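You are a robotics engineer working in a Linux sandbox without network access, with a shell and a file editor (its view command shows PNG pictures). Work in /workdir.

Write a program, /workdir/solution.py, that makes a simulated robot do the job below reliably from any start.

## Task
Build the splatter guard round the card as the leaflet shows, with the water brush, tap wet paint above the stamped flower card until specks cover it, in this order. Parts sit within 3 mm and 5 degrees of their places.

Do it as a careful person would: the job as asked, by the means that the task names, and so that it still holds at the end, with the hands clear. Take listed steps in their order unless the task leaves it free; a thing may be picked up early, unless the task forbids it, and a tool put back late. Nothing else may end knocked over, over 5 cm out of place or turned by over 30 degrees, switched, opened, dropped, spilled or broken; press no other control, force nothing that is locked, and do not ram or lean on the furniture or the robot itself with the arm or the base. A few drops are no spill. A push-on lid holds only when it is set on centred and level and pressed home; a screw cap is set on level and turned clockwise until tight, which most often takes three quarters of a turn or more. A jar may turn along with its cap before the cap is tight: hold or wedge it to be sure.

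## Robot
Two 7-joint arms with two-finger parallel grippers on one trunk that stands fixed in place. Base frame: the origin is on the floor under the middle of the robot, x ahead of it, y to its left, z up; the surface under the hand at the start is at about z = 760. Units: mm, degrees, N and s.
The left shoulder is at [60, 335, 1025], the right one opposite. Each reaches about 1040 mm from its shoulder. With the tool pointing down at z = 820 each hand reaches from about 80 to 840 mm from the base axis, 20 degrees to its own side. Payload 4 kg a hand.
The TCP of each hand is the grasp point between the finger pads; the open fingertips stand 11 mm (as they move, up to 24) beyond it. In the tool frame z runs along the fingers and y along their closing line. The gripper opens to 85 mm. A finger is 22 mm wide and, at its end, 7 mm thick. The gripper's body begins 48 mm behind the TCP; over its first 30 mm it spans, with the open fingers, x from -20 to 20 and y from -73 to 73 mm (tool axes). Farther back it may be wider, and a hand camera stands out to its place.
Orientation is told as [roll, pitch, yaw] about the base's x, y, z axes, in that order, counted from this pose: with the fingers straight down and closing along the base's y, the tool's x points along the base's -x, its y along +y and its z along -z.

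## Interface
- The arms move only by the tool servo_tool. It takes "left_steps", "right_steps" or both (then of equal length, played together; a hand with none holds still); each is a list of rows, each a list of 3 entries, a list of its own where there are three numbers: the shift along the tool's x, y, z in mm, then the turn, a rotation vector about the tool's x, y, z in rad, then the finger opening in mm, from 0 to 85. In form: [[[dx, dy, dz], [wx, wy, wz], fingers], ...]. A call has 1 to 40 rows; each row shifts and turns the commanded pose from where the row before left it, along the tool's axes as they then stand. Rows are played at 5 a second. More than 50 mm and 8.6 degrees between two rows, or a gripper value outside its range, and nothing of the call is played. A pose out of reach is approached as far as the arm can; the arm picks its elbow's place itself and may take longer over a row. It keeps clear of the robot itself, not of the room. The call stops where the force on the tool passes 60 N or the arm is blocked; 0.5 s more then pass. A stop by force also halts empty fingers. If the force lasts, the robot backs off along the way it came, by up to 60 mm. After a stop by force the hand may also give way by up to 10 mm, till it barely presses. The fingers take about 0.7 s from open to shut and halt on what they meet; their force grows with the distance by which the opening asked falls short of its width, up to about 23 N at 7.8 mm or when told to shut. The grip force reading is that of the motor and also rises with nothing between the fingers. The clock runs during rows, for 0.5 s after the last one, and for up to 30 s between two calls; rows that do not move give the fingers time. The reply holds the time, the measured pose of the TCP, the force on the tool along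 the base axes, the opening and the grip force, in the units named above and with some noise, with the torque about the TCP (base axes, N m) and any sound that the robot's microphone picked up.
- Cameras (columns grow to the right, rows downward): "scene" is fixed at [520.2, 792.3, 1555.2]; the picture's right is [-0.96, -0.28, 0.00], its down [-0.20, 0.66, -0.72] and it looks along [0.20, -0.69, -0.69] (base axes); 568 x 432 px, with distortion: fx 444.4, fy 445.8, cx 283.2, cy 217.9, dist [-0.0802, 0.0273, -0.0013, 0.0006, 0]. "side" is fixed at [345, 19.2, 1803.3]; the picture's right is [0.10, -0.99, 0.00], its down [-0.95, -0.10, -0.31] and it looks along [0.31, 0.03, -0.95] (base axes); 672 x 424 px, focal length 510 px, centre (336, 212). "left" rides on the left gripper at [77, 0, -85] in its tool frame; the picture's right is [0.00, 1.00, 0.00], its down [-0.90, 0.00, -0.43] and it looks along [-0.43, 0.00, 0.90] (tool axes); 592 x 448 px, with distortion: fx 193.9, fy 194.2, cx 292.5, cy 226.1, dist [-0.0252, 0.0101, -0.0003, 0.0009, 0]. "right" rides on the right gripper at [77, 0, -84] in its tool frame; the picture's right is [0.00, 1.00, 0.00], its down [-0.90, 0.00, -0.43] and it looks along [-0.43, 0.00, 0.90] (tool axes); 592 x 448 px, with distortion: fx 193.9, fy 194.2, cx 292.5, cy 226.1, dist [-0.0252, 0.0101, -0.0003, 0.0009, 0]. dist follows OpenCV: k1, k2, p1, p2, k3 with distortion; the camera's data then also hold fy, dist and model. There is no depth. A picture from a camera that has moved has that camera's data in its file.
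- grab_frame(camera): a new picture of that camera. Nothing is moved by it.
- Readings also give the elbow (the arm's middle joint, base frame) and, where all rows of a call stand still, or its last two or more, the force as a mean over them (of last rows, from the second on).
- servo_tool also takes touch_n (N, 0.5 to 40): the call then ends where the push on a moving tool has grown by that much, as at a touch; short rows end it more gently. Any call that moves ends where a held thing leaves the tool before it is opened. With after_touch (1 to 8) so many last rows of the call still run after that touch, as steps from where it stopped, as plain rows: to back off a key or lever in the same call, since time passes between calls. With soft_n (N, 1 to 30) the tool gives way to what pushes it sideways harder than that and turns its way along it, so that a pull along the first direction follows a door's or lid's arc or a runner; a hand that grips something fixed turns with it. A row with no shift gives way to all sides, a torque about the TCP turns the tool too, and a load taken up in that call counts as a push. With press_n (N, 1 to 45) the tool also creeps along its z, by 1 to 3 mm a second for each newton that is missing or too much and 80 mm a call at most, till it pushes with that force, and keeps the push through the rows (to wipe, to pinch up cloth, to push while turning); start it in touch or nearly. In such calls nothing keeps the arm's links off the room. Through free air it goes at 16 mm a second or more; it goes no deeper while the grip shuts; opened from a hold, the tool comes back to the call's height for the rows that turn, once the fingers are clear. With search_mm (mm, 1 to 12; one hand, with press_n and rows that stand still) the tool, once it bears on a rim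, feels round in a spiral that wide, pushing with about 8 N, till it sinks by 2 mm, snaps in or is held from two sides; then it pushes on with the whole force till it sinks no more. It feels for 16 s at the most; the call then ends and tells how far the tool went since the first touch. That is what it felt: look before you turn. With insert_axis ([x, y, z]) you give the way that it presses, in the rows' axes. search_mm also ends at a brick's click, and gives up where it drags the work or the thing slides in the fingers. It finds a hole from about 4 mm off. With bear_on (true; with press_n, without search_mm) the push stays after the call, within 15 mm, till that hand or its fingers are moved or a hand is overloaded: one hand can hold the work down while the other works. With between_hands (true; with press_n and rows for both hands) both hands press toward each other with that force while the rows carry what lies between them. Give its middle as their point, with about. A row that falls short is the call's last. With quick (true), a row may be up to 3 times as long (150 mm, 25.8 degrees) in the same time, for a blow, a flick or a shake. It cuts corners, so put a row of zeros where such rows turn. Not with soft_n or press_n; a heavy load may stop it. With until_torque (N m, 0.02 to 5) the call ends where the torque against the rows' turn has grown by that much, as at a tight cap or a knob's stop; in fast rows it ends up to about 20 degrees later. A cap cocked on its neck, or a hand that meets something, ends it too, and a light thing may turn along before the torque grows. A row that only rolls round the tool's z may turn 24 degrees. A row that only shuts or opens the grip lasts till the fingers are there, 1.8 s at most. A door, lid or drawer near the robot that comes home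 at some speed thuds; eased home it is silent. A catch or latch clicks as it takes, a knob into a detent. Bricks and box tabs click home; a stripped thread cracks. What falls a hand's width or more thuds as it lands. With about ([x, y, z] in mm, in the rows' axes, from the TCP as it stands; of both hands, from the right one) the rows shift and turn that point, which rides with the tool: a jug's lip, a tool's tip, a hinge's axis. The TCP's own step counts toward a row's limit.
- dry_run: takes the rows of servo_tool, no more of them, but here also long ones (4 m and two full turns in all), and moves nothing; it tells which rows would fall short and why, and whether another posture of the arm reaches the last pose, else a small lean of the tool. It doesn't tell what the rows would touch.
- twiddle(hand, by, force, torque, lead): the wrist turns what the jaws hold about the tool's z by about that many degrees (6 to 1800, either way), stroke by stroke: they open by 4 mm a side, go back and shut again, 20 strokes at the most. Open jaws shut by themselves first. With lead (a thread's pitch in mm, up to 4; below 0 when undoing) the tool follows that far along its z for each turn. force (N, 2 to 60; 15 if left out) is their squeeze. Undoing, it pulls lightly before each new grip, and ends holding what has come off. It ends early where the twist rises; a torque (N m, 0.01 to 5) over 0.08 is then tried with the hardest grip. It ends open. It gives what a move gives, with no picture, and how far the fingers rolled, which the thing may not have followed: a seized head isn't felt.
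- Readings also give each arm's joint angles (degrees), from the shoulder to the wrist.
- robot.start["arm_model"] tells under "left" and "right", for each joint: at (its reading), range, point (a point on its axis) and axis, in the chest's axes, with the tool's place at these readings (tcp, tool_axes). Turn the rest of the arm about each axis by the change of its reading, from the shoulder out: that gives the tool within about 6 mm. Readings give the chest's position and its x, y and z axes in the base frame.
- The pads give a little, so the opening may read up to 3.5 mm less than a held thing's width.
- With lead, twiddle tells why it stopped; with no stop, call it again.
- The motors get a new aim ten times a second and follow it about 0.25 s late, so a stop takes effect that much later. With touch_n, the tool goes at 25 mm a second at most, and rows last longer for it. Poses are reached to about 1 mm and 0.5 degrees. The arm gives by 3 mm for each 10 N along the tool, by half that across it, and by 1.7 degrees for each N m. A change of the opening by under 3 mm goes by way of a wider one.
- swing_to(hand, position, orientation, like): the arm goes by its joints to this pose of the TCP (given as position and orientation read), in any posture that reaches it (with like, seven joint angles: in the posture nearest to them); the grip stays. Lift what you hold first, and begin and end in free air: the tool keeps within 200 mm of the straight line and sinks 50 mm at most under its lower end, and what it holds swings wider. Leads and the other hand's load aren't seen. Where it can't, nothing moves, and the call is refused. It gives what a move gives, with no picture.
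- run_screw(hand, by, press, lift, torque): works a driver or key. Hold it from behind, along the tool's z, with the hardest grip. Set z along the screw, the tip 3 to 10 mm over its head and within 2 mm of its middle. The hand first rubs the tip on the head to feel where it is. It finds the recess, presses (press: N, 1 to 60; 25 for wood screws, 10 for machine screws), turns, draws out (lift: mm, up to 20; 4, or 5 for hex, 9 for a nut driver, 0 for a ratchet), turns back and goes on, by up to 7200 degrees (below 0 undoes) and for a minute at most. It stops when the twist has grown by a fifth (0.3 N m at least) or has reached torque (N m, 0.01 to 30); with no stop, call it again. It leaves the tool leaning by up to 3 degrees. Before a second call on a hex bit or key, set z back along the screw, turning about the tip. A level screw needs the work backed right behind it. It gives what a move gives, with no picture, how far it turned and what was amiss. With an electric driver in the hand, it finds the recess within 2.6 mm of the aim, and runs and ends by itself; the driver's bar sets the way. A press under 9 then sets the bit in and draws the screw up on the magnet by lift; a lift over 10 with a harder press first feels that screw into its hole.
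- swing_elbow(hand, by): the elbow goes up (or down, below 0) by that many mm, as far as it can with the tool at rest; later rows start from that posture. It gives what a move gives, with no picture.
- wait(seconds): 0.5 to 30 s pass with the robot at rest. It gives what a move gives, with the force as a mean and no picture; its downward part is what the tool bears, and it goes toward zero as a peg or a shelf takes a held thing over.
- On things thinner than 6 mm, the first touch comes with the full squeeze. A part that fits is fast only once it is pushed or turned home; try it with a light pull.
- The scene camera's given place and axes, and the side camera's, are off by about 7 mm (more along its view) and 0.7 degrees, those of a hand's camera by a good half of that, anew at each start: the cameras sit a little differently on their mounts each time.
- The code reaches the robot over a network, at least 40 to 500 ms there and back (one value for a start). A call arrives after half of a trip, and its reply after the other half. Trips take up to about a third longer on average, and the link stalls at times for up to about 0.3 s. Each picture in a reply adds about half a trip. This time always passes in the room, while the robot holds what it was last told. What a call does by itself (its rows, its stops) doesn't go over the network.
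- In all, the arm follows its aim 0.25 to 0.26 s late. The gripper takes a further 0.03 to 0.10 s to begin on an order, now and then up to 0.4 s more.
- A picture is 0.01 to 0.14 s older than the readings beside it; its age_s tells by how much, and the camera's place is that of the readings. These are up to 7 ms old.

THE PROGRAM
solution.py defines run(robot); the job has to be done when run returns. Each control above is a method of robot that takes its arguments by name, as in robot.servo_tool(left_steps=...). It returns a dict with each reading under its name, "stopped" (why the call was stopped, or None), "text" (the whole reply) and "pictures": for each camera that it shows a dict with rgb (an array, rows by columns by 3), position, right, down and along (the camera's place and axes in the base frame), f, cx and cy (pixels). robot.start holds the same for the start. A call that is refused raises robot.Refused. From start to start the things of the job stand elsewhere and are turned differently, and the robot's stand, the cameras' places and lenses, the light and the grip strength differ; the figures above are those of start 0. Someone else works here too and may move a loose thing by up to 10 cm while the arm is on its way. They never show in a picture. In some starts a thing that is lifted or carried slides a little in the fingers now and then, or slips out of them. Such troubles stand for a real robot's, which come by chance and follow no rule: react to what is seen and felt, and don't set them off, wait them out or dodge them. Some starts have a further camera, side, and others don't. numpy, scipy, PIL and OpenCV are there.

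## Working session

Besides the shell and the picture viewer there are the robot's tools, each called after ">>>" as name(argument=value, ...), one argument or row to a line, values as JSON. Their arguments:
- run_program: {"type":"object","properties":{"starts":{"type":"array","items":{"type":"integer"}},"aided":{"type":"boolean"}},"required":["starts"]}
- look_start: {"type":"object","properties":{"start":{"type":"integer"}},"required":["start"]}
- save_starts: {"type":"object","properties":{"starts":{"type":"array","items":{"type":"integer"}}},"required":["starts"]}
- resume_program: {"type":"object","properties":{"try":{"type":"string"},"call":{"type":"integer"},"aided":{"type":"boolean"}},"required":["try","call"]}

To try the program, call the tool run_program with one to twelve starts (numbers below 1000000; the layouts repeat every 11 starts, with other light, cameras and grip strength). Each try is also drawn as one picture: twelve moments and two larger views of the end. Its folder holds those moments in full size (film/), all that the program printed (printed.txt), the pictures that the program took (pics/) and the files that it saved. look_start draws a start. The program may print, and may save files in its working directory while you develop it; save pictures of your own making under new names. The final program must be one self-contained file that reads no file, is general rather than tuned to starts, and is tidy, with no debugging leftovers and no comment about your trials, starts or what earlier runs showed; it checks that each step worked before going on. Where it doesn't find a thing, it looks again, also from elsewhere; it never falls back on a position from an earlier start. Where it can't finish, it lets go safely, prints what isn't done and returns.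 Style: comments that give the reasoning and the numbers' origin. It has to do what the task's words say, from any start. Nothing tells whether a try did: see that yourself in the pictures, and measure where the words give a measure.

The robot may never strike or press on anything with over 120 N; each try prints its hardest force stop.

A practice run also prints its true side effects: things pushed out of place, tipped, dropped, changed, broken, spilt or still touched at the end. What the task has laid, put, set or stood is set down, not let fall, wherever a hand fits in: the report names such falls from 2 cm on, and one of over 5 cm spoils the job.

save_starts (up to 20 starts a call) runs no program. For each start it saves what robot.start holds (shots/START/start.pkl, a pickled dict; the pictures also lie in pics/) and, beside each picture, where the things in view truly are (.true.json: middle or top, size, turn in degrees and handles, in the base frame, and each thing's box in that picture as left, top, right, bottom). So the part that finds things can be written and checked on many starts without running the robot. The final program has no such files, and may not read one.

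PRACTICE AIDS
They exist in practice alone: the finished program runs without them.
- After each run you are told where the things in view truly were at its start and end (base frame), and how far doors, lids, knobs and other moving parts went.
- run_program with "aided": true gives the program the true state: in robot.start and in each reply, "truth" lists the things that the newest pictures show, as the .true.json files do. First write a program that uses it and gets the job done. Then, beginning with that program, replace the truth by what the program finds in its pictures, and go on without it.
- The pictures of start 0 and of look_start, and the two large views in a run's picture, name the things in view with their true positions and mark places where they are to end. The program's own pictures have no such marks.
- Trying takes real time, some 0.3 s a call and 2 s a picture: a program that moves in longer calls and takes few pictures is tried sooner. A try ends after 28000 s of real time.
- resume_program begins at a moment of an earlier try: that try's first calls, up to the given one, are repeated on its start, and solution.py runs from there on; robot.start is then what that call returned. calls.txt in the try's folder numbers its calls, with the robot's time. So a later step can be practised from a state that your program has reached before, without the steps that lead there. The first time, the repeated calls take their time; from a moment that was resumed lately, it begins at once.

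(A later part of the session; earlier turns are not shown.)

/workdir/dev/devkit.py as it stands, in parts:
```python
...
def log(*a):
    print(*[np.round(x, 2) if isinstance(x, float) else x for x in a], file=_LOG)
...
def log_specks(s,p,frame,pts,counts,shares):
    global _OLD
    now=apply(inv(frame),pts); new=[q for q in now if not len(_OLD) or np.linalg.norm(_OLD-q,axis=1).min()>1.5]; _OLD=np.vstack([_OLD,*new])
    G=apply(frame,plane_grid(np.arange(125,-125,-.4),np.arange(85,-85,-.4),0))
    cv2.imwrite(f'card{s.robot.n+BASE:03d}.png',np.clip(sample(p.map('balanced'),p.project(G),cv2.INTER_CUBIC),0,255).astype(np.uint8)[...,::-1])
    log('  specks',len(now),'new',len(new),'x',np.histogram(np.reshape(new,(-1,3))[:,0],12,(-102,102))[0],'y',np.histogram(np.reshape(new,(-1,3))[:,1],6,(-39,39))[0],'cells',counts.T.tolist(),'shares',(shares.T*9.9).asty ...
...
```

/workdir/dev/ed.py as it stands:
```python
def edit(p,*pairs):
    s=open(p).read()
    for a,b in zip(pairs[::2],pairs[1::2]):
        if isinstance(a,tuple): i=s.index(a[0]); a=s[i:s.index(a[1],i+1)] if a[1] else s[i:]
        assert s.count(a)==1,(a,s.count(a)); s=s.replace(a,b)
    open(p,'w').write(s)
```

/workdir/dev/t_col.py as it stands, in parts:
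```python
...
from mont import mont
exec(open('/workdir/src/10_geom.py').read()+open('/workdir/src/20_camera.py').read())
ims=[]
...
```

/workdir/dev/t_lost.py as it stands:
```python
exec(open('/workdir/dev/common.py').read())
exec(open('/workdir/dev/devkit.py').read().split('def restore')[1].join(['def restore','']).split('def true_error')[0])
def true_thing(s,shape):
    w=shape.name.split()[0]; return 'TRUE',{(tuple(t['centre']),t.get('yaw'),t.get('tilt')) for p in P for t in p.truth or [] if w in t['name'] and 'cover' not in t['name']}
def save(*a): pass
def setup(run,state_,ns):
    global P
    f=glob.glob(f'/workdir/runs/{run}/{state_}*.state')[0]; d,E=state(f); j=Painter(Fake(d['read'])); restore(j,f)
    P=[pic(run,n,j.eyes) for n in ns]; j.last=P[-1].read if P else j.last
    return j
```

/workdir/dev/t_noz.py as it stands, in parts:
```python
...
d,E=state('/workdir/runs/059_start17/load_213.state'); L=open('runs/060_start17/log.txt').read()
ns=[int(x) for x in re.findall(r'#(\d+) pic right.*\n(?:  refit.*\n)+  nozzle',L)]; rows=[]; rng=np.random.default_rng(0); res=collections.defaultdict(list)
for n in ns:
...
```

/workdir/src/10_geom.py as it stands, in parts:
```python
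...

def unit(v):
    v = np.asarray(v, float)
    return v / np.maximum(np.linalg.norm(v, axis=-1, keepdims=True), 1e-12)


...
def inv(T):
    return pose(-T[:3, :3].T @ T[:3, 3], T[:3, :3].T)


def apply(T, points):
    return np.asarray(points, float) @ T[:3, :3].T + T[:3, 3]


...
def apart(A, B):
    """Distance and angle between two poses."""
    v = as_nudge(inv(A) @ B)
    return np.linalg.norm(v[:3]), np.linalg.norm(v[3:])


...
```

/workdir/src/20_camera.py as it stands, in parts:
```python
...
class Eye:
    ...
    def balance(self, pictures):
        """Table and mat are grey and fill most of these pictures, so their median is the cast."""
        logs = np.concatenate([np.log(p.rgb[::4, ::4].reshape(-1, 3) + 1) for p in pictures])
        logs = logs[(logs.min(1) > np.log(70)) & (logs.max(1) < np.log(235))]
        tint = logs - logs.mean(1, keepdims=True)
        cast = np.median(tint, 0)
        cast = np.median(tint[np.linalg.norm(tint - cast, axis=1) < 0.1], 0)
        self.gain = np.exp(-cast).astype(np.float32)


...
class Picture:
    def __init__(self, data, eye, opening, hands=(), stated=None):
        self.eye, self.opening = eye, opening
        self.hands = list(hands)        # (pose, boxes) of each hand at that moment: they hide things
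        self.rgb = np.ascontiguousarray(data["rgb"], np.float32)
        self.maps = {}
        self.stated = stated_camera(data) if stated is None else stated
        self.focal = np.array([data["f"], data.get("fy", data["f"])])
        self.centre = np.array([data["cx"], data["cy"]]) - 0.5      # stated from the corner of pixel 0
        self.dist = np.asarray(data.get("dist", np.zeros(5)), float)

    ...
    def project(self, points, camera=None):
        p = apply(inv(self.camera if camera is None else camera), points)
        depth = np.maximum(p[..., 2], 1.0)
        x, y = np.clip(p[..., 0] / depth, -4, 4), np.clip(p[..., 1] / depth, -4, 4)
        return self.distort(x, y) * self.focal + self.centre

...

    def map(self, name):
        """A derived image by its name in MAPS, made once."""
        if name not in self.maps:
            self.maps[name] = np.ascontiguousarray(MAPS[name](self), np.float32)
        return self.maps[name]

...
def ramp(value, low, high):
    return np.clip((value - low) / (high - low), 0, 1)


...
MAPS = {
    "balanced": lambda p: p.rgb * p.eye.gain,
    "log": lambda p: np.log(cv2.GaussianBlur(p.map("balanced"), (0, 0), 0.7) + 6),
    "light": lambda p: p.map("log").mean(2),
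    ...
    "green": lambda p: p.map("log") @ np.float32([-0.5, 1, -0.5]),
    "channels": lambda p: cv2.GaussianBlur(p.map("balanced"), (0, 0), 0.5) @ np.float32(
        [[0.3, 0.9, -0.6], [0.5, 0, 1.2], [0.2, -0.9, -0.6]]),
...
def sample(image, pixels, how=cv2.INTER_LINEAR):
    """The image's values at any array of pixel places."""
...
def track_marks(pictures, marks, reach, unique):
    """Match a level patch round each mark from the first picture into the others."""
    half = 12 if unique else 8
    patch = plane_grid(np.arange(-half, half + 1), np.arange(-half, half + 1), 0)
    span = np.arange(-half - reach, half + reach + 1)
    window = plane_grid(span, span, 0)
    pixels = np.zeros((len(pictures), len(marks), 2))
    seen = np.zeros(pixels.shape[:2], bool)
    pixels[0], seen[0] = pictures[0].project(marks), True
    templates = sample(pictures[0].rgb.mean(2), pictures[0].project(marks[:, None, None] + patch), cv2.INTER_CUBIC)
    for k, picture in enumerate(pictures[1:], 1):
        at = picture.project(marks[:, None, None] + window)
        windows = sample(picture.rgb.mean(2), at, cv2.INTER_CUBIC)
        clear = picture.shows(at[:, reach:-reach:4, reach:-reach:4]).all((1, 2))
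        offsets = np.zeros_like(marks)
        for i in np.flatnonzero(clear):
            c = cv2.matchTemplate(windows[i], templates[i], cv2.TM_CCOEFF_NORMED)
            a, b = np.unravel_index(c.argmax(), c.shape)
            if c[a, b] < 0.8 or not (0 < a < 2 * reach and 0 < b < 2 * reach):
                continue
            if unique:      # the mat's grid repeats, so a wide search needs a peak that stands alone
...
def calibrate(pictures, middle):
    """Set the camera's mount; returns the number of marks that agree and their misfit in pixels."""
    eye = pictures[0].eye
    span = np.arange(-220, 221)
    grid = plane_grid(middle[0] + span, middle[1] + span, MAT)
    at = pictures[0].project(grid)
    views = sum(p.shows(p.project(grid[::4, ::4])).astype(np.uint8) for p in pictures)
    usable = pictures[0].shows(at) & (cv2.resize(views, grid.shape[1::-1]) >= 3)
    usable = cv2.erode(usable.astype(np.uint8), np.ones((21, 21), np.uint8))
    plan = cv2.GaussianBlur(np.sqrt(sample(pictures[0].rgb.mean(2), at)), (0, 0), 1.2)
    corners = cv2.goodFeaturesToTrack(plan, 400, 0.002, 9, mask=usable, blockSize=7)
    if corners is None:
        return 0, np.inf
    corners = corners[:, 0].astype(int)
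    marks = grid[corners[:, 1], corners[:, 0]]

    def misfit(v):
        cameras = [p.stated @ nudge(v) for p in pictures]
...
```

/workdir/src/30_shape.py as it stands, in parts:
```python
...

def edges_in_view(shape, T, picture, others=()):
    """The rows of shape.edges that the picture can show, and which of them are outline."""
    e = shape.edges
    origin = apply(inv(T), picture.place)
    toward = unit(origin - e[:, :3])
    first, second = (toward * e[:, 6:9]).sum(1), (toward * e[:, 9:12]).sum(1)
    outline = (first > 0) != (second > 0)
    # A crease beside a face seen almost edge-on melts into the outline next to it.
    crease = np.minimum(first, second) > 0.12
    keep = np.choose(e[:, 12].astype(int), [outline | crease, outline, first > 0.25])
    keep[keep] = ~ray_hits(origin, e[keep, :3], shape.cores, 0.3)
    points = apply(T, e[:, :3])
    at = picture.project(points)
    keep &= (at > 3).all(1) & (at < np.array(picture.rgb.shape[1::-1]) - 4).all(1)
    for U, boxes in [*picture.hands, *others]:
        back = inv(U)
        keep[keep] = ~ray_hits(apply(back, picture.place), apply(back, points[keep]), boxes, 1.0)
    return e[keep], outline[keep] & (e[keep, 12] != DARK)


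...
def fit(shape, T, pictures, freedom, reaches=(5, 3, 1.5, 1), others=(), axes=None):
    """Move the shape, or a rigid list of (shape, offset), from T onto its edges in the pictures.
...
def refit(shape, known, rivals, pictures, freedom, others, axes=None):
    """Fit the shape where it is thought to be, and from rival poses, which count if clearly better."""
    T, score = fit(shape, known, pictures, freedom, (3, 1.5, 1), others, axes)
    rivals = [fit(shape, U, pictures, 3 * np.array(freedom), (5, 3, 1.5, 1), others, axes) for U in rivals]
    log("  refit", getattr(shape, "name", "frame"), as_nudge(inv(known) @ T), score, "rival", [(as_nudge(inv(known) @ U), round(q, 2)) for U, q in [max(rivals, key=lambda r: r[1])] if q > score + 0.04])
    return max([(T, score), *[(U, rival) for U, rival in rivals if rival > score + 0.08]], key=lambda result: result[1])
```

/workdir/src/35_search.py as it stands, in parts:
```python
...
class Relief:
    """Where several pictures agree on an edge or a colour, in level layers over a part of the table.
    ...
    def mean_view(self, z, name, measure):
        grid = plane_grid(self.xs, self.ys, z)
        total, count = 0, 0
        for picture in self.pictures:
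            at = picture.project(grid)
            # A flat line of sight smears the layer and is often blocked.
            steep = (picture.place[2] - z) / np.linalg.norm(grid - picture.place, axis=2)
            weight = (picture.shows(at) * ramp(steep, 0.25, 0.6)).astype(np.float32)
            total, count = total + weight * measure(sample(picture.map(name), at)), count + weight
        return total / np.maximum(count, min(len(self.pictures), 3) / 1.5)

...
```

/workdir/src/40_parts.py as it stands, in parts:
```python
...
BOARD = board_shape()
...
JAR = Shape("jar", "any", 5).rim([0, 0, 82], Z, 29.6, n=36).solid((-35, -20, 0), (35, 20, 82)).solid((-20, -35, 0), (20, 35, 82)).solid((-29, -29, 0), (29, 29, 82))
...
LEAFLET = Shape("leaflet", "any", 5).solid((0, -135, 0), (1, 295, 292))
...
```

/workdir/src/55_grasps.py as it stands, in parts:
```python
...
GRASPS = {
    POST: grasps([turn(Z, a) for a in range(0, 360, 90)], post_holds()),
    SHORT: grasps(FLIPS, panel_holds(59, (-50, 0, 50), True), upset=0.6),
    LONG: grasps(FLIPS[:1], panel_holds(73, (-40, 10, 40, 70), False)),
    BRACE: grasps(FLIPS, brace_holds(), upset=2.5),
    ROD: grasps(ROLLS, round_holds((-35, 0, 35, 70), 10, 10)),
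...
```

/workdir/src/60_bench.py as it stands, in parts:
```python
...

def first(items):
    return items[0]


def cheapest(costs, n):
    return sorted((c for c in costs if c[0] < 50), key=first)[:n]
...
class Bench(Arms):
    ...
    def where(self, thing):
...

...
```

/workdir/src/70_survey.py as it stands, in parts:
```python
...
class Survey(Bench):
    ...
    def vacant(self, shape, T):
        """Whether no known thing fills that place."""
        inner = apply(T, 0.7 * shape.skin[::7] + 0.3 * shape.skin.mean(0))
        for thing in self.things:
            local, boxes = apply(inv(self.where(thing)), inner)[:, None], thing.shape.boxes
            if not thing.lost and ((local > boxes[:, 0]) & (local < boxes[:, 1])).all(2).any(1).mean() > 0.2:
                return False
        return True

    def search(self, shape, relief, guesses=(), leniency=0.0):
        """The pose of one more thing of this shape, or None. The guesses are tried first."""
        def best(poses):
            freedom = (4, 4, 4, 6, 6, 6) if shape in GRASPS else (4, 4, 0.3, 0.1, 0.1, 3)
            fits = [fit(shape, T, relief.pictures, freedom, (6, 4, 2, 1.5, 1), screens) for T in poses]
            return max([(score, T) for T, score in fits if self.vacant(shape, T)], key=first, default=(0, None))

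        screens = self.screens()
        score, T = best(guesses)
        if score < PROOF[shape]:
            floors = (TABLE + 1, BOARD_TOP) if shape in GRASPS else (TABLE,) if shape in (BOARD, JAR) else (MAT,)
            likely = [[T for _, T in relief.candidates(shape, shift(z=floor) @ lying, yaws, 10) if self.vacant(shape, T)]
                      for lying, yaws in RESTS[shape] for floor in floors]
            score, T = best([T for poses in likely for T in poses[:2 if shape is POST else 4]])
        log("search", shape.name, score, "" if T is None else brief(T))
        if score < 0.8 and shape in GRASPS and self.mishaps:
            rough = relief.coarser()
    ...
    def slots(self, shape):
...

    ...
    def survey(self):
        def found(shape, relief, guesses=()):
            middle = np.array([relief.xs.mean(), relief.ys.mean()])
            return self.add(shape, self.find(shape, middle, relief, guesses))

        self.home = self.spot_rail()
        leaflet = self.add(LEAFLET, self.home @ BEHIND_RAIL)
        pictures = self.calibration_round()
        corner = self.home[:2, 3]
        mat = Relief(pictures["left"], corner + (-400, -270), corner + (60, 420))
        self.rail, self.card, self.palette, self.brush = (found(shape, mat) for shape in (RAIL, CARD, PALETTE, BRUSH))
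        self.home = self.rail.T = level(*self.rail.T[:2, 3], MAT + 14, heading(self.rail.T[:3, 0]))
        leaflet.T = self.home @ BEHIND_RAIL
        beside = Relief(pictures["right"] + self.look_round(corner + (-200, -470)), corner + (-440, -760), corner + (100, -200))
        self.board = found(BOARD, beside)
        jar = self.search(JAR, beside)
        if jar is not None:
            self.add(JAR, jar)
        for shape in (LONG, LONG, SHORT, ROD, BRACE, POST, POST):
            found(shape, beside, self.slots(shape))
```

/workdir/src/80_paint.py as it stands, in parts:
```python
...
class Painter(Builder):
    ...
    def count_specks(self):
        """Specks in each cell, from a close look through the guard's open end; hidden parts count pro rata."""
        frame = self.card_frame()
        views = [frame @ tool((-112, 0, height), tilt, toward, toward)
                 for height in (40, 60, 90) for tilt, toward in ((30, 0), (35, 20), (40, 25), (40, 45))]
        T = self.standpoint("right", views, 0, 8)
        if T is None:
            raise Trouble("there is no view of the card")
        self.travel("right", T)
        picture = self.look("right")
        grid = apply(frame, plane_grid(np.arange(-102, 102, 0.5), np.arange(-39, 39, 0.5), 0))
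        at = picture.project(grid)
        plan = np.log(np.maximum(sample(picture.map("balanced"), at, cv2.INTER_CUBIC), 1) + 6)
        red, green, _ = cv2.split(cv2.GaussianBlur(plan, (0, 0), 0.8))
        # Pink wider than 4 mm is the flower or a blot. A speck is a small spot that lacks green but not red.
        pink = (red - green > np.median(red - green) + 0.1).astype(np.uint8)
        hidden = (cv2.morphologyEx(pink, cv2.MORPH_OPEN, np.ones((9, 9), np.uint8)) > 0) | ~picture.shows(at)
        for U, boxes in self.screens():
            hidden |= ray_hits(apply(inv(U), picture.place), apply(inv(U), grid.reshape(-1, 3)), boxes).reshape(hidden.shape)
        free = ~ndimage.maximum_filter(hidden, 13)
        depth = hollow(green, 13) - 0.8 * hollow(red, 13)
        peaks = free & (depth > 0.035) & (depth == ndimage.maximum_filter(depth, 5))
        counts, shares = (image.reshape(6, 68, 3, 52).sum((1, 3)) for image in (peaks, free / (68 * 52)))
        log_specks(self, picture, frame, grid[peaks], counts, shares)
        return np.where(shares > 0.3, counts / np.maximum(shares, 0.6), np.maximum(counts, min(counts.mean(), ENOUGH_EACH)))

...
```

```bash
cd /workdir; cat > dev/m.sh <<'E'
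#!/bin/sh
# m.sh run from-pattern [width]: the story of a try
sed -n "/$2/,\$p" /workdir/runs/$1*/log.txt | grep -v " pic \|^  File\|^    \|SAVED\|guard \[\|right sees\|lined up\|  down\|^search\|^tumbled\|peck\|=====" | grep "^[^#]\|stopped\|'touch_n': 2\|[LR]2 .* w[0-7][0-9]\?\.[0-9] *$" | sed "s/array//g;s/  */ /g;s/\.0\([],]\)/\1/g;s/'stopped': 'stopped in row \([0-9]*\) (\([a-z]*\) hand): the \([a-z]*\)[^']*'/\3 \1/" | cut -c1-${3:-170}
E
chmod +x dev/m.sh; dev/m.sh 063_start111 "SAVED back" | grep -v "refit.*rival \[\]"; tail -3 runs/063_start111/log.txt
```

```text
plan short panel 2.2 [('[50. -0. 35.7] rpy[180. 0. 180.]', 19), ('[-0. -7.3 0. ] rpy[ 90. 0. 180.]', 75)]
#84 t213.5 R2 [540.1, -67.8, 874.4] F[0.8, 0.7, -0.5] w19.0 
#86 t218.0 R2 [541, -67.4, 835.1] F[0.3, 0.1, 0.5] w2.8 
DROP short panel right 6 10
#89 t224.6 R2 [450, 83.9, 926.9] F[0.1, 0.3, 0.4] w0.3 
MISHAP the short panel left the right hand
 found 0.94 [500.4 149.9 769.7] rpy[ 81. 2.3 130.7] ('TRUE', [([500, 150, 770], -49, 100)])
plan short panel 5.12 [('[ 0. 17.6 1.9] rpy[-96. 0. 180.]', 75), ('[-67.1 0. 28.4] rpy[180. -45. 0.]', 19), ('[0. 7.3 0. ] rpy[ -90. 0. -180.]', 75)]
#102 t276.5 L2 [496.9, 149.1, 827.1] F[-1.3, -0.7, 0.9] w75.3 
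#105 t283.0 L8 [499.4, 150.4, 782.4] F[0.5, 0.3, 0.9] w65.4 {'touch_n': 2.0} {force 7} 
#106 t285.1 L2 [499.3, 149.3, 784.3] F[-2.9, -0.3, 3.7] w58.9 
MISHAP the short panel left the left hand
 found 0.97 [484. 142.2 769.6] rpy[90.5 -5.7 20.2] ('TRUE', [([484, 142, 770], -160, 90)])
plan short panel 4.44 [('[ 0. 20.8 0. ] rpy[90. 0. 0.]', 75), ('[50. -0. 27.7] rpy[180. 0. -0.]', 19), ('[0. 7.3 0. ] rpy[90. 0. 0.]', 75)]
#119 t340.5 L2 [478.5, 140.4, 830.3] F[0.9, 0.2, 0] w75.0 
#122 t347.5 L8 [483.9, 141.9, 782] F[0.3, -0.2, -0.3] w64.9 {'touch_n': 2.0} {force 8} 
#123 t349.6 L2 [484, 141.7, 783.5] F[0.1, 0.5, 2.2] w59.1 
#129 t362.3 R2 [550.3, 61.7, 947.8] F[-0.5, 0.5, 0.4] w18.8 
#133 t370.1 R2 [548.7, 89.5, 919.7] F[-0.3, -0.6, -0.4] w2.5 
#134 t371.8 L2 [500.1, 118.2, 909.8] F[-0.2, 0.6, -0.1] w75.5 
#141 t384.6 L2 [500.9, 142.9, 932.8] F[0.1, 0.8, 0.5] w75.5 
#145 t392.4 L2 [500.4, 114.1, 904.5] F[-0.3, 0.8, -0.3] w58.8 
#146 t394.1 R2 [550.2, 89.6, 919.4] F[0.6, -0.9, 0.4] w18.7 
#153 t413.1 L2 [769.4, 278.9, 884.3] F[0, 0.2, 0.5] w58.8 
 sits back [-0.31 0.72 0.63 -1.02 0. 0.58] 0.82 TRUE (([ 0. , 0. , -0.5]), -90, 180, [776, 279, 770])
plan long panel 0.13 [('[-40. 0. 34.7] rpy[180. 0. 0.]', 19)]
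#166 t448.7 L2 [555.3, 7.8, 880.5] F[0.1, -0.6, 0.5] w19.7 
#168 t453.3 L2 [555.1, 7.8, 839.6] F[-0.1, 0.7, -0.2] w2.6 
DROP long panel left 0 10
#171 t459.0 L2 [585.9, 164.7, 900.8] F[0.2, -0.5, 0] w0.3 
MISHAP the long panel left the left hand
 found 0.93 [593.3 53.3 766.9] rpy[-95.9 -0. -0.9] ('TRUE', [([593, 54, 768], -1, 95), ([595, -30, 805], 0, 0)])
plan long panel 0.13 [('[ 3.7 0. 36.7] rpy[180. -15. 0.]', 19)]
#183 t495.2 L2 [588.4, -29.7, 880.5] F[-0.2, 0, -0.1] w19.0 
#185 t499.7 L2 [598.4, -30.2, 842.2] F[0, 0.1, 0.3] w2.7 
DROP long panel left 5 10
#188 t506.1 L2 [670.2, 361.5, 929.4] F[0.9, -0.7, -0.1] w0.1 
MISHAP the long panel left the left hand
 found 0.88 [652.9 234.9 765.2] rpy[-90. 0.1 -2.5] ('TRUE', [([593, 54, 768], -1, 95), ([653, 235, 765], -3, 90)])
plan long panel 4.77 [('[ 10. -16.9 0. ] rpy[-90. 0. 0.]', 85), ('[ 52.1 0. -37. ] rpy[ 0. -30. 0.]', 19), ('[10. 0. 34.7] rpy[180. 0. 0.]', 19)]
#203 t553.9 L8 [663.1, 233.8, 777.2] F[-0.1, -0.1, 0.8] w79.1 {'touch_n': 2.0} {force 6} 
#204 t556.0 L2 [663.9, 234.4, 779.6] F[-0.1, 0.7, 3.6] w72.7 
#206 t561.0 L9 [510.3, 114.5, 914.1] F[0, -0.3, -0.4] w0.2 q[-34, 49, -55, 102, -10, 38, 31] e1307 {held 9, 'heard': 'thud'} 
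MISHAP the long panel left the left hand
 found 0.86 [483.8 54.4 775.1] rpy[-102.4 -3.3 -13.4] ('TRUE', [([593, 54, 768], -1, 95), ([484, 55, 776], -13, 102)])
plan long panel 5.75 [('[ 10. -16.9 0. ] rpy[-90. 0. 0.]', 80), ('[-40. 0. 34.7] rpy[180. 0. 0.]', 19)]
#223 t605.9 R8 [603.9, 55.6, 780.7] F[1.2, 0.5, 0.9] w79.4 {'touch_n': 2.0} {force 6} 
#224 t608.2 R2 [603.8, 59.3, 790] F[-0.2, -0.5, 1.4] w0.0 {held 1} 
MISHAP the right hand was stopped: stopped in row 1 (right hand): the held thing left the tool; the commanded pose is now the measured one
plan long panel 2.87 [('[-40. -9.5 -2. ] rpy[-78. 0. 0.]', 85), ('[10. 0. 34.7] rpy[180. 0. 0.]', 19)]
#231 t624.9 R8 [446.4, 66, 774.2] F[-0.9, -0.1, 1.4] w78.2 {'touch_n': 2.0} {force 8} 
#232 t627.3 R2 [447.2, 66.6, 776.6] F[0.4, 0.2, 3.2] w73.0 
 refit long panel [ 0.58 0.93 0.17 -1.33 -0. -0.04] 0.36 rival [(([-0.89, 6.49, 2.87, -3.28, 0.39, 1.15]), 0.75)]
#238 t640.0 L2 [509.2, 175.2, 940] F[-0.7, 0.3, 0] w19.2 
#242 t647.7 L2 [509.1, 141.9, 916.9] F[-1.1, -1.8, 1.6] w6.1 
MISHAP the fingers missed the long panel
plan long panel 1.57 [('[-39.4 -6.9 -3.9] rpy[-74.7 -0.3 -1.2]', 85), ('[10. 0. 34.7] rpy[180. 0. 0.]', 19)]
 refit long panel [0. 0.01 0.03 1.41 0.04 0.09] 0.57 rival [(([-2.28, 2.78, -0.67, 8.98, 0.06, 0.29]), 0.65)]
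MISHAP the long panel has shifted, so the grasp is to be chosen anew
Traceback (most recent call last):
<run_path>.Trouble: the long panel has shifted, so the grasp is to be chosen anew
    raise Trouble(f"the {thing.shape.name} has shifted, so the grasp is to be chosen anew")
<run_path>.Trouble: the long panel has shifted, so the grasp is to be chosen anew
```

```bash
cd /workdir; sed -i 's/\\|\[LR\]2 .\* w\[0-7\]\[0-9\]\\?\\.\[0-9\] \*\$//' dev/m.sh; for s in 103 104 110; do echo "--- $s"; dev/m.sh 063_start$s "SAVED back" 150| grep -v "refit.*rival \[\]"; done
```

```text
--- 103
plan short panel 2.26 [('[50. -0. 35.7] rpy[180. 0. 180.]', 19), ('[-0. -7.3 0. ] rpy[ 90. 0. 180.]', 75)]
DROP short panel right 6 10
MISHAP the short panel left the right hand
 found 0.96 [489.3 75.5 763.1] rpy[ 88.8 1. 139.5] ('TRUE', [([490, 76, 764], -40, 89)])
plan short panel 4.85 [('[ 0. 20.8 0. ] rpy[ -90. 0. -180.]', 75), ('[-67.1 0. 28.4] rpy[180. -45. 0.]', 19), ('[0. 7.3 0. ] rpy[ -90. 0. -180.]', 75)
#150 t355.8 L8 [488.6, 75.8, 779.6] F[0.1, -0.5, -0.8] w64.8 {'touch_n': 2.0} {force 6} 
 refit short panel [-0.16 0.06 0.04 -0.88 -0.03 -0.53] 0.78 rival [(([-0.16, -0.14, -0.09, -1.99, -0.14, -0.44]), 0.84)]
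 refit short panel [-0.18 -0.01 0.67 0.01 -0.15 0.01] 0.69 rival [(([-0.17, 0.89, 0.79, -0.2 , -0.07, -0.06]), 0.91)]
 sits back [-0.26 -0.6 -0.34 -0.27 -0.44 0.12] 0.77 TRUE (([-1. , 0. , -0.5]), -90, 0, [827, 229, 770])
plan long panel 0.14 [('[ 3.7 0. 36.7] rpy[180. -15. 0.]', 19)]
DROP long panel left 1 10
MISHAP the long panel left the left hand
 found 0.84 [641.6 43.9 772.1] rpy[-82.3 -1.6 6.3] ('TRUE', [([642, 43, 773], 6, 82), ([627, -79, 805], 0, 0)])
plan long panel 0.2 [('[-0.2 0. 37.1] rpy[180. -25. 0.]', 19)]
DROP long panel left 1 10
MISHAP the long panel left the left hand
 found 0.73 [624.4 11.2 759.7] rpy[ 90.9 0.2 179.8] ('TRUE', [([642, 45, 773], 7, 78), ([658, 27, 772], -1, 78)])
plan long panel 3.15 [('[ 10. -16.9 0. ] rpy[-90. 0. 0.]', 85), ('[-40. 0. 34.7] rpy[180. 0. 0.]', 19)]
MISHAP the long panel is not where it was
 found 0.63 [658.1 26.5 771.9] rpy[-78.7 1.2 -1.2] ('TRUE', [([642, 45, 773], 7, 78), ([658, 27, 772], -1, 78)])
MISHAP no hand can get at the long panel
 found 0.64 [642.9 16.5 764.4] rpy[-74. 1. 0.5] ('TRUE', [([642, 45, 773], 7, 78), ([658, 27, 772], -1, 78)])
plan long panel 4.27 [('[-84.3 -13.1 1.4] rpy[-96. 0. 0.]', 85), ('[ 3.7 0. 36.7] rpy[180. -15. 0.]', 19)]
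MISHAP the long panel is not where it was
 found 0.64 [648.6 26.9 764.5] rpy[ 89.6 0.3 179.4] ('TRUE', [([642, 45, 773], 7, 78), ([658, 27, 772], -1, 78)])
MISHAP no hand can get at the long panel
Traceback (most recent call last):
<run_path>.Trouble: no hand can get at the long panel
--- 104
plan short panel 2.3 [('[-50. 0. 35.7] rpy[180. 0. 0.]', 19), ('[0. 7.3 0. ] rpy[90. 0. 0.]', 75)]
DROP short panel right 4 10
MISHAP the short panel left the right hand
 found 0.83 [579.2 -13.1 792.5] rpy[166. 5.3 178.7] ('TRUE', [([538, -66, 798], 0, 15)])
MISHAP no hand can get at the short panel
 found 0.65 [ 572.3 -221.1 794.5] rpy[ 45.8 -1. 176.9] ('TRUE', [([538, -66, 798], 0, 15)])
plan short panel 2.04 [('[63.9 -0. 29.6] rpy[180. -35. 180.]', 19), ('[-0. -7.3 0. ] rpy[-90. 0. 0.]', 75)]
MISHAP the fingers missed the short panel
 found 0.64 [ 586.9 -134.8 768.7] rpy[0. 0.1 0.1] ('TRUE', [([587, -135, 773], -90, 0)])
 found 0.84 [609.5 -27.5 798.1] rpy[ 15.5 4.7 178.2] ('TRUE', [([538, -66, 798], 0, 15)])
MISHAP no hand can get at the short panel
 found 0.74 [ 587. -135. 768.5] rpy[ 0.1 0.2 -0. ] ('TRUE', [([587, -135, 773], -90, 0)])
 found 1.0 [619.6 -10. 792.6] rpy[180. -0.1 179.2] ('TRUE', [([538, -66, 798], 0, 15)])
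plan short panel 3.85 [('[ 50. 0. -35.7] rpy[ 0. 0. 180.]', 19), ('[0. 7.3 0. ] rpy[ -90. 0. -180.]', 75)]
 refit short panel [ 0.07 0.8 0. -0.01 -0. 1.04] 0.36 rival [(([-15.96, 2.93, -0. , 0. , 0. , -0.81]), 0.84)]
MISHAP the short panel has shifted, so the grasp is to be chosen anew
plan short panel 3.86 [('[ 50. 0. -35.7] rpy[ 0. 0. 180.]', 19), ('[0. 7.3 0. ] rpy[ -90. 0. -180.]', 75)]
 refit short panel [-0. 1.07 0. 0. 0. -0.06] 0.86 rival [(([27.3 , 1.02, -0.01, 0. , 0.01, -0.17]), 0.9)]
MISHAP the fingers missed the short panel
Traceback (most recent call last):
<run_path>.Trouble: the fingers missed the short panel
--- 110
plan short panel 2.27 [('[-50. 0. 35.7] rpy[180. 0. 0.]', 19), ('[0. 7.3 0. ] rpy[90. 0. 0.]', 75)]
 refit short panel [ 0.08 1. -0.02 -0.05 -0. -0.09] 0.95 rival [(([ 0.17, 0.79, -0.23, -0.51, -0.01, -0.12]), 0.99)]
DROP short panel right 6 10
MISHAP the short panel left the right hand
 found 0.91 [529.6 196.8 763.4] rpy[ 90.4 0.9 147.3] ('TRUE', [([530, 197, 763], -33, 91)])
plan short panel 4.79 [('[ 0. 20.8 0. ] rpy[ -90. 0. -180.]', 75), ('[-67.1 0. 28.4] rpy[180. -45. 0.]', 19), ('[0. 7.3 0. ] rpy[ -90. 0. -180.]', 75)
#120 t289.2 L8 [528.8, 196.7, 777.9] F[-1.4, 0.6, -0.2] w65.0 {'touch_n': 2.0} {force 8} 
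 refit short panel [ 0.1 -1.4 -0.01 -1.6 0.01 -0.31] 0.81 rival [(([ 0.1 , -1.83, -0.34, -2.29, -0.05, -0.29]), 0.92)]
 refit short panel [-0.95 0.03 0.12 0.02 0.11 0.07] 0.79 rival [(([-0.98, 0.65, 0.22, -0.24, 0.22, -0.15]), 0.88)]
 refit short panel [ 0.7 -2.07 -0.03 0.38 -0.06 -0.52] 0.74 rival [(([ 0.72, -2.9 , -0.35, -0.1 , -0.32, 0.1 ]), 0.87)]
 sits back [ 0.22 -0.54 -0.49 -0.35 -0.1 -0.12] 0.83 TRUE (([ 0. , -1. , -0.5]), -90, 180, [876, 279, 770])
plan long panel 0.2 [('[-0.2 0. 37.1] rpy[180. -25. 0.]', 19)]
 refit long panel [-1.21 0.06 0.01 -0.04 0. -0.25] 0.88 rival [(([-1.11, -0.08, 0.16, -0.31, 0. , -0.26]), 0.95)]
DROP long panel left 3 9
MISHAP the long panel left the left hand
 found 0.77 [871.5 270.3 798.8] rpy[-172.8 -0.2 90.4] ('TRUE', [([734, 203, 765], 3, 90), ([691, -23, 805], 0, 0)])
plan long panel 0.2 [('[-0.2 0. 37.1] rpy[180. -25. 0.]', 19)]
 refit long panel [ 1.9 0.07 -0.01 -0.04 -0. -0.14] 0.83 rival [(([-14.92, -0.16, -0.04, -0.49, 0.01, -0.14]), 0.93)]
MISHAP the long panel has shifted, so the grasp is to be chosen anew
MISHAP no hand can get at the long panel
 found 0.76 [871.4 269.8 798.8] rpy[-172.7 0.1 90.2] ('TRUE', [([734, 203, 765], 3, 90), ([691, -23, 805], 0, 0)])
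plan long panel 0.2 [('[-0.2 0. 37.1] rpy[180. -25. 0.]', 19)]
 refit long panel [ 0.64 0.09 -0. -0.02 -0. 0.25] 0.71 rival [(([17.12, 0.34, 0.04, 0.2 , 0.03, 0.05]), 0.88)]
MISHAP the long panel has shifted, so the grasp is to be chosen anew
MISHAP no hand can get at the long panel
 found 0.75 [871.5 269.5 799. ] rpy[-172.8 -0.2 90.3] ('TRUE', [([734, 203, 765], 3, 90), ([691, -23, 805], 0, 0)])
plan long panel 0.2 [('[-0.2 0. 37.1] rpy[180. -25. 0.]', 19)]
 refit long panel [-0.41 -0.06 0. -0. 0. -0.08] 0.83 rival [(([-29.95, -0.34, -0.05, -0.42, -0. , -0.02]), 0.89)]
DROP long panel left 3 10
MISHAP the long panel left the left hand
Traceback (most recent call last):
<run_path>.Trouble: the long panel left the left hand
```

```bash
cd /workdir; grep -h "DROP post" runs/063*/log.txt; python3 - <<'E'
exec(open('dev/ed.py').read())
edit('src/20_camera.py','''        self.maps = {}
''','''        self.maps = {}
        self.claimed = np.zeros(self.rgb.shape[:2], np.uint8)       # in a search: 1 on the edges of known things
''',
'''    "balanced": lambda p: p.rgb * p.eye.gain,
''','',
'np.log(cv2.GaussianBlur(p.map("balanced"),','np.log(cv2.GaussianBlur(p.balanced(),',
'"channels": lambda p: cv2.GaussianBlur(p.map("balanced"),','"channels": lambda p: cv2.GaussianBlur(p.balanced(),',
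'''    def map(self, name):''','''    def balanced(self):
        return self.rgb * self.eye.gain

    def map(self, name):''',
'np.ascontiguousarray(data["rgb"], np.float32)','np.ascontiguousarray(data["rgb"], np.uint8)',
'reshape(-1, 3) + 1) for p','reshape(-1, 3) + 1.0) for p',
'sample(pictures[0].rgb.mean(2), pictures[0]','sample(pictures[0].grey(), pictures[0]',
'sample(picture.rgb.mean(2), at','sample(picture.grey(), at',
'sample(pictures[0].rgb.mean(2), at','sample(pictures[0].grey(), at',
'''    def balanced(self):''','''    def grey(self):
        return self.rgb.mean(2, dtype=np.float32)

    def balanced(self):''')
edit('src/30_shape.py','''    for U, boxes in [*picture.hands, *others]:''','''    if others:
        keep &= sample(picture.claimed, at, cv2.INTER_NEAREST) == 0
    for U, boxes in [*picture.hands, *others]:''',
('    return max([(T, score), *[(U, rival)',None),'''    # A freer fit must do better by 0.08 than the tight one, and a distant one by as much again.
    ranked = [(score, T, score)] + [(rival - 0.08 - 0.08 * ramp(max(apart(U, known)), 2, 6), U, rival) for U, rival in rivals]
    return max(ranked, key=first)[1:]
''',
'''def edges_in_view''','''def inside(T, boxes, points, margin=0.0):
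    local = apply(inv(T), points)[:, None]
    return ((local > boxes[:, 0] - margin) & (local < boxes[:, 1] + margin)).all(2).any(1)


def edges_in_view''')
edit('src/60_bench.py','''def first(items):
    return items[0]


''','')
edit('src/10_geom.py','''def unit(v):''','''def first(items):
    return items[0]


def unit(v):''')
edit('src/35_search.py','''            total, count = total + weight''','''            if name == "log":
                weight *= 1 - sample(picture.claimed, at, cv2.INTER_NEAREST)
            total, count = total + weight''')
edit('src/70_survey.py',
('        for thing in self.things:\n            local, boxes','    def search'),
'''        return not any(inside(self.where(t), t.shape.boxes, inner).mean() > 0.2 for t in self.things if not t.lost)

    def claim(self, picture):
        """Mark the edges of the known things: they prove nothing about another one."""
        picture.claimed[:] = 0
        strokes = []
        for thing in [t for t in self.things if not t.lost and t.shape is not LEAFLET]:
            e, _ = edges_in_view(thing.shape, self.where(thing), picture, self.screens(thing))
            ends = e[:, None, :3] + e[:, None, 3:6] * [[-0.6], [0.6]] * thing.shape.spacing
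            strokes += list(np.rint(picture.project(apply(self.where(thing), ends))).astype(np.int32))
        cv2.polylines(picture.claimed, strokes, False, 1, 2)

    def try_pose(self, shape, T, pictures):
        """The proof and the fitted pose of a guess. An edge that other things hide counts as a third of a miss."""
        screens = self.screens()
        freedom = (4, 4, 4, 6, 6, 6) if shape in GRASPS else (4, 4, 0.3, 0.1, 0.1, 3)
        T, score = fit(shape, T, pictures, freedom, (6, 4, 2, 1.5, 1), screens)
        free, whole = (sum(len(edges_in_view(shape, T, p, others)[0]) for p in pictures) for others in (screens, ()))
        return score * free / (free + (whole - free) / 3 + 1) * self.vacant(shape, T), T

''',
('            freedom = (4, 4, 4, 6, 6, 6) if shape in GRASPS else (4, 4, 0.3, 0.1, 0.1, 3)\n            fits','        score, T = best(guesses)'),
'''            return max([self.try_pose(shape, T, relief.pictures) for T in poses], key=first, default=(0, None))

        for picture in relief.pictures:
            self.claim(picture)
''',
'mat = Relief(pictures["left"],','relief = Relief(pictures.pop("left"),',
'(found(shape, mat) for','(found(shape, relief) for',
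'beside = Relief(pictures["right"] +','relief = Relief(pictures.pop("right") +',
'found(BOARD, beside)','found(BOARD, relief)','search(JAR, beside)','search(JAR, relief)','found(shape, beside,','found(shape, relief,')
edit('src/80_paint.py','picture.map("balanced")','picture.balanced()')
E
sed -i "s/\.map('balanced')/.balanced()/g" dev/*.py
cat >> dev/t_lost.py <<'E'
import re
def cases(run):
    L=open(f'/workdir/runs/{run}/log.txt').read()
    for m in re.finditer(r'SAVED lost call (\d+)\n((?:(?:#|  tight).*\n)+)',L):
        yield int(m[1]),[int(x) for x in re.findall(r'#(\d+) pic',m[2])]
def replay(run,n,ns):
    j=setup(run,f'lost_{n}',ns); t=[t for t in j.things if t.lost][0]
    place=np.clip(t.T[:2,3],(380,-600),(j.home[0,3]-80,600)); r=Relief(P,place-250,place+250)
    T=j.search(t.shape,r,[t.T,*j.slots(t.shape)]); return j,t,T
E
cat > /tmp/a.py <<'E'
exec(open('/workdir/dev/t_lost.py').read())
for run,k in [a.split(':') for a in sys.argv[1:]]:
    n,ns=list(cases(run))[int(k)]; print('--',run,n,ns); j,t,T=replay(run,n,ns)
E
(python3 /tmp/a.py 063_start104:1 063_start104:3 063_start110:1 > /tmp/o1 2>&1 &) ; python3 /tmp/a.py 063_start103:2 063_start103:3 063_start111:4 063_start110:2; sleep 15; cat /tmp/o1
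```

```text
DROP post left 6 19
DROP post right 13 19
-- 063_start103 200 [202, 204, 206, 208]
search long panel 0.81 [641.5  43.9 772. ] rpy[-82.4  -1.6   6.3]
  found 0.82 [641.6  43.9 772.2] rpy[-82.1  -1.6   6.3] ('TRUE', {((642.0, 43.0, 773.0), 6.0, 82), ((627.0, -79.0, 805.0), 0.0, 0)})
-- 063_start103 217 [219, 221, 223, 225]
search long panel 0.46 [649.7  27.9 764.6] rpy[ 90.8  -0.8 178.9]
tumbled long panel 0.52 [649.5  27.4 773.1] rpy[102.4   0.9  -1.1]
-- 063_start111 207 [209, 211, 213, 215]
search long panel 0.84 [483.8  54.4 775. ] rpy[-102.4   -3.3  -13.5]
  found 0.85 [483.8  54.4 775.1] rpy[-102.5   -3.3  -13.5] ('TRUE', {((484.0, 55.0, 776.0), -13.0, 102), ((593.0, 54.0, 768.0), -1.0, 95)})
-- 063_start110 179 [181, 183, 185, 187]
search long panel 0.56 [734.  194.9 764. ] rpy[ -93.    -0.2 -177.5]
tumbled long panel 0.56 [734.1 194.7 763.9] rpy[92.7  0.1  2.3]
-- 063_start104 118 [121, 123, 125, 127]
search short panel 0.26 [621.6 -63.8 771.2] rpy[89.8 -0.1  0. ]
tumbled short panel 0.56 [538.1 -66.3 796.8] rpy[14.4  0.1  0. ]
-- 063_start104 158 [160, 162, 164, 166]
search short panel 0.55 [ 750.  -402.   759.9] rpy[ 89.1  -0.6 102. ]
tumbled short panel 0.55 [ 750.  -402.   759.9] rpy[ 89.1  -0.6 102. ]
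-- 063_start110 169 [171, 173, 175, 177]
search long panel 0.59 [734.3 194.8 763.6] rpy[-87.    0.3   2.4]
tumbled long panel 0.59 [734.3 194.8 763.6] rpy[-87.    0.3   2.4]
```

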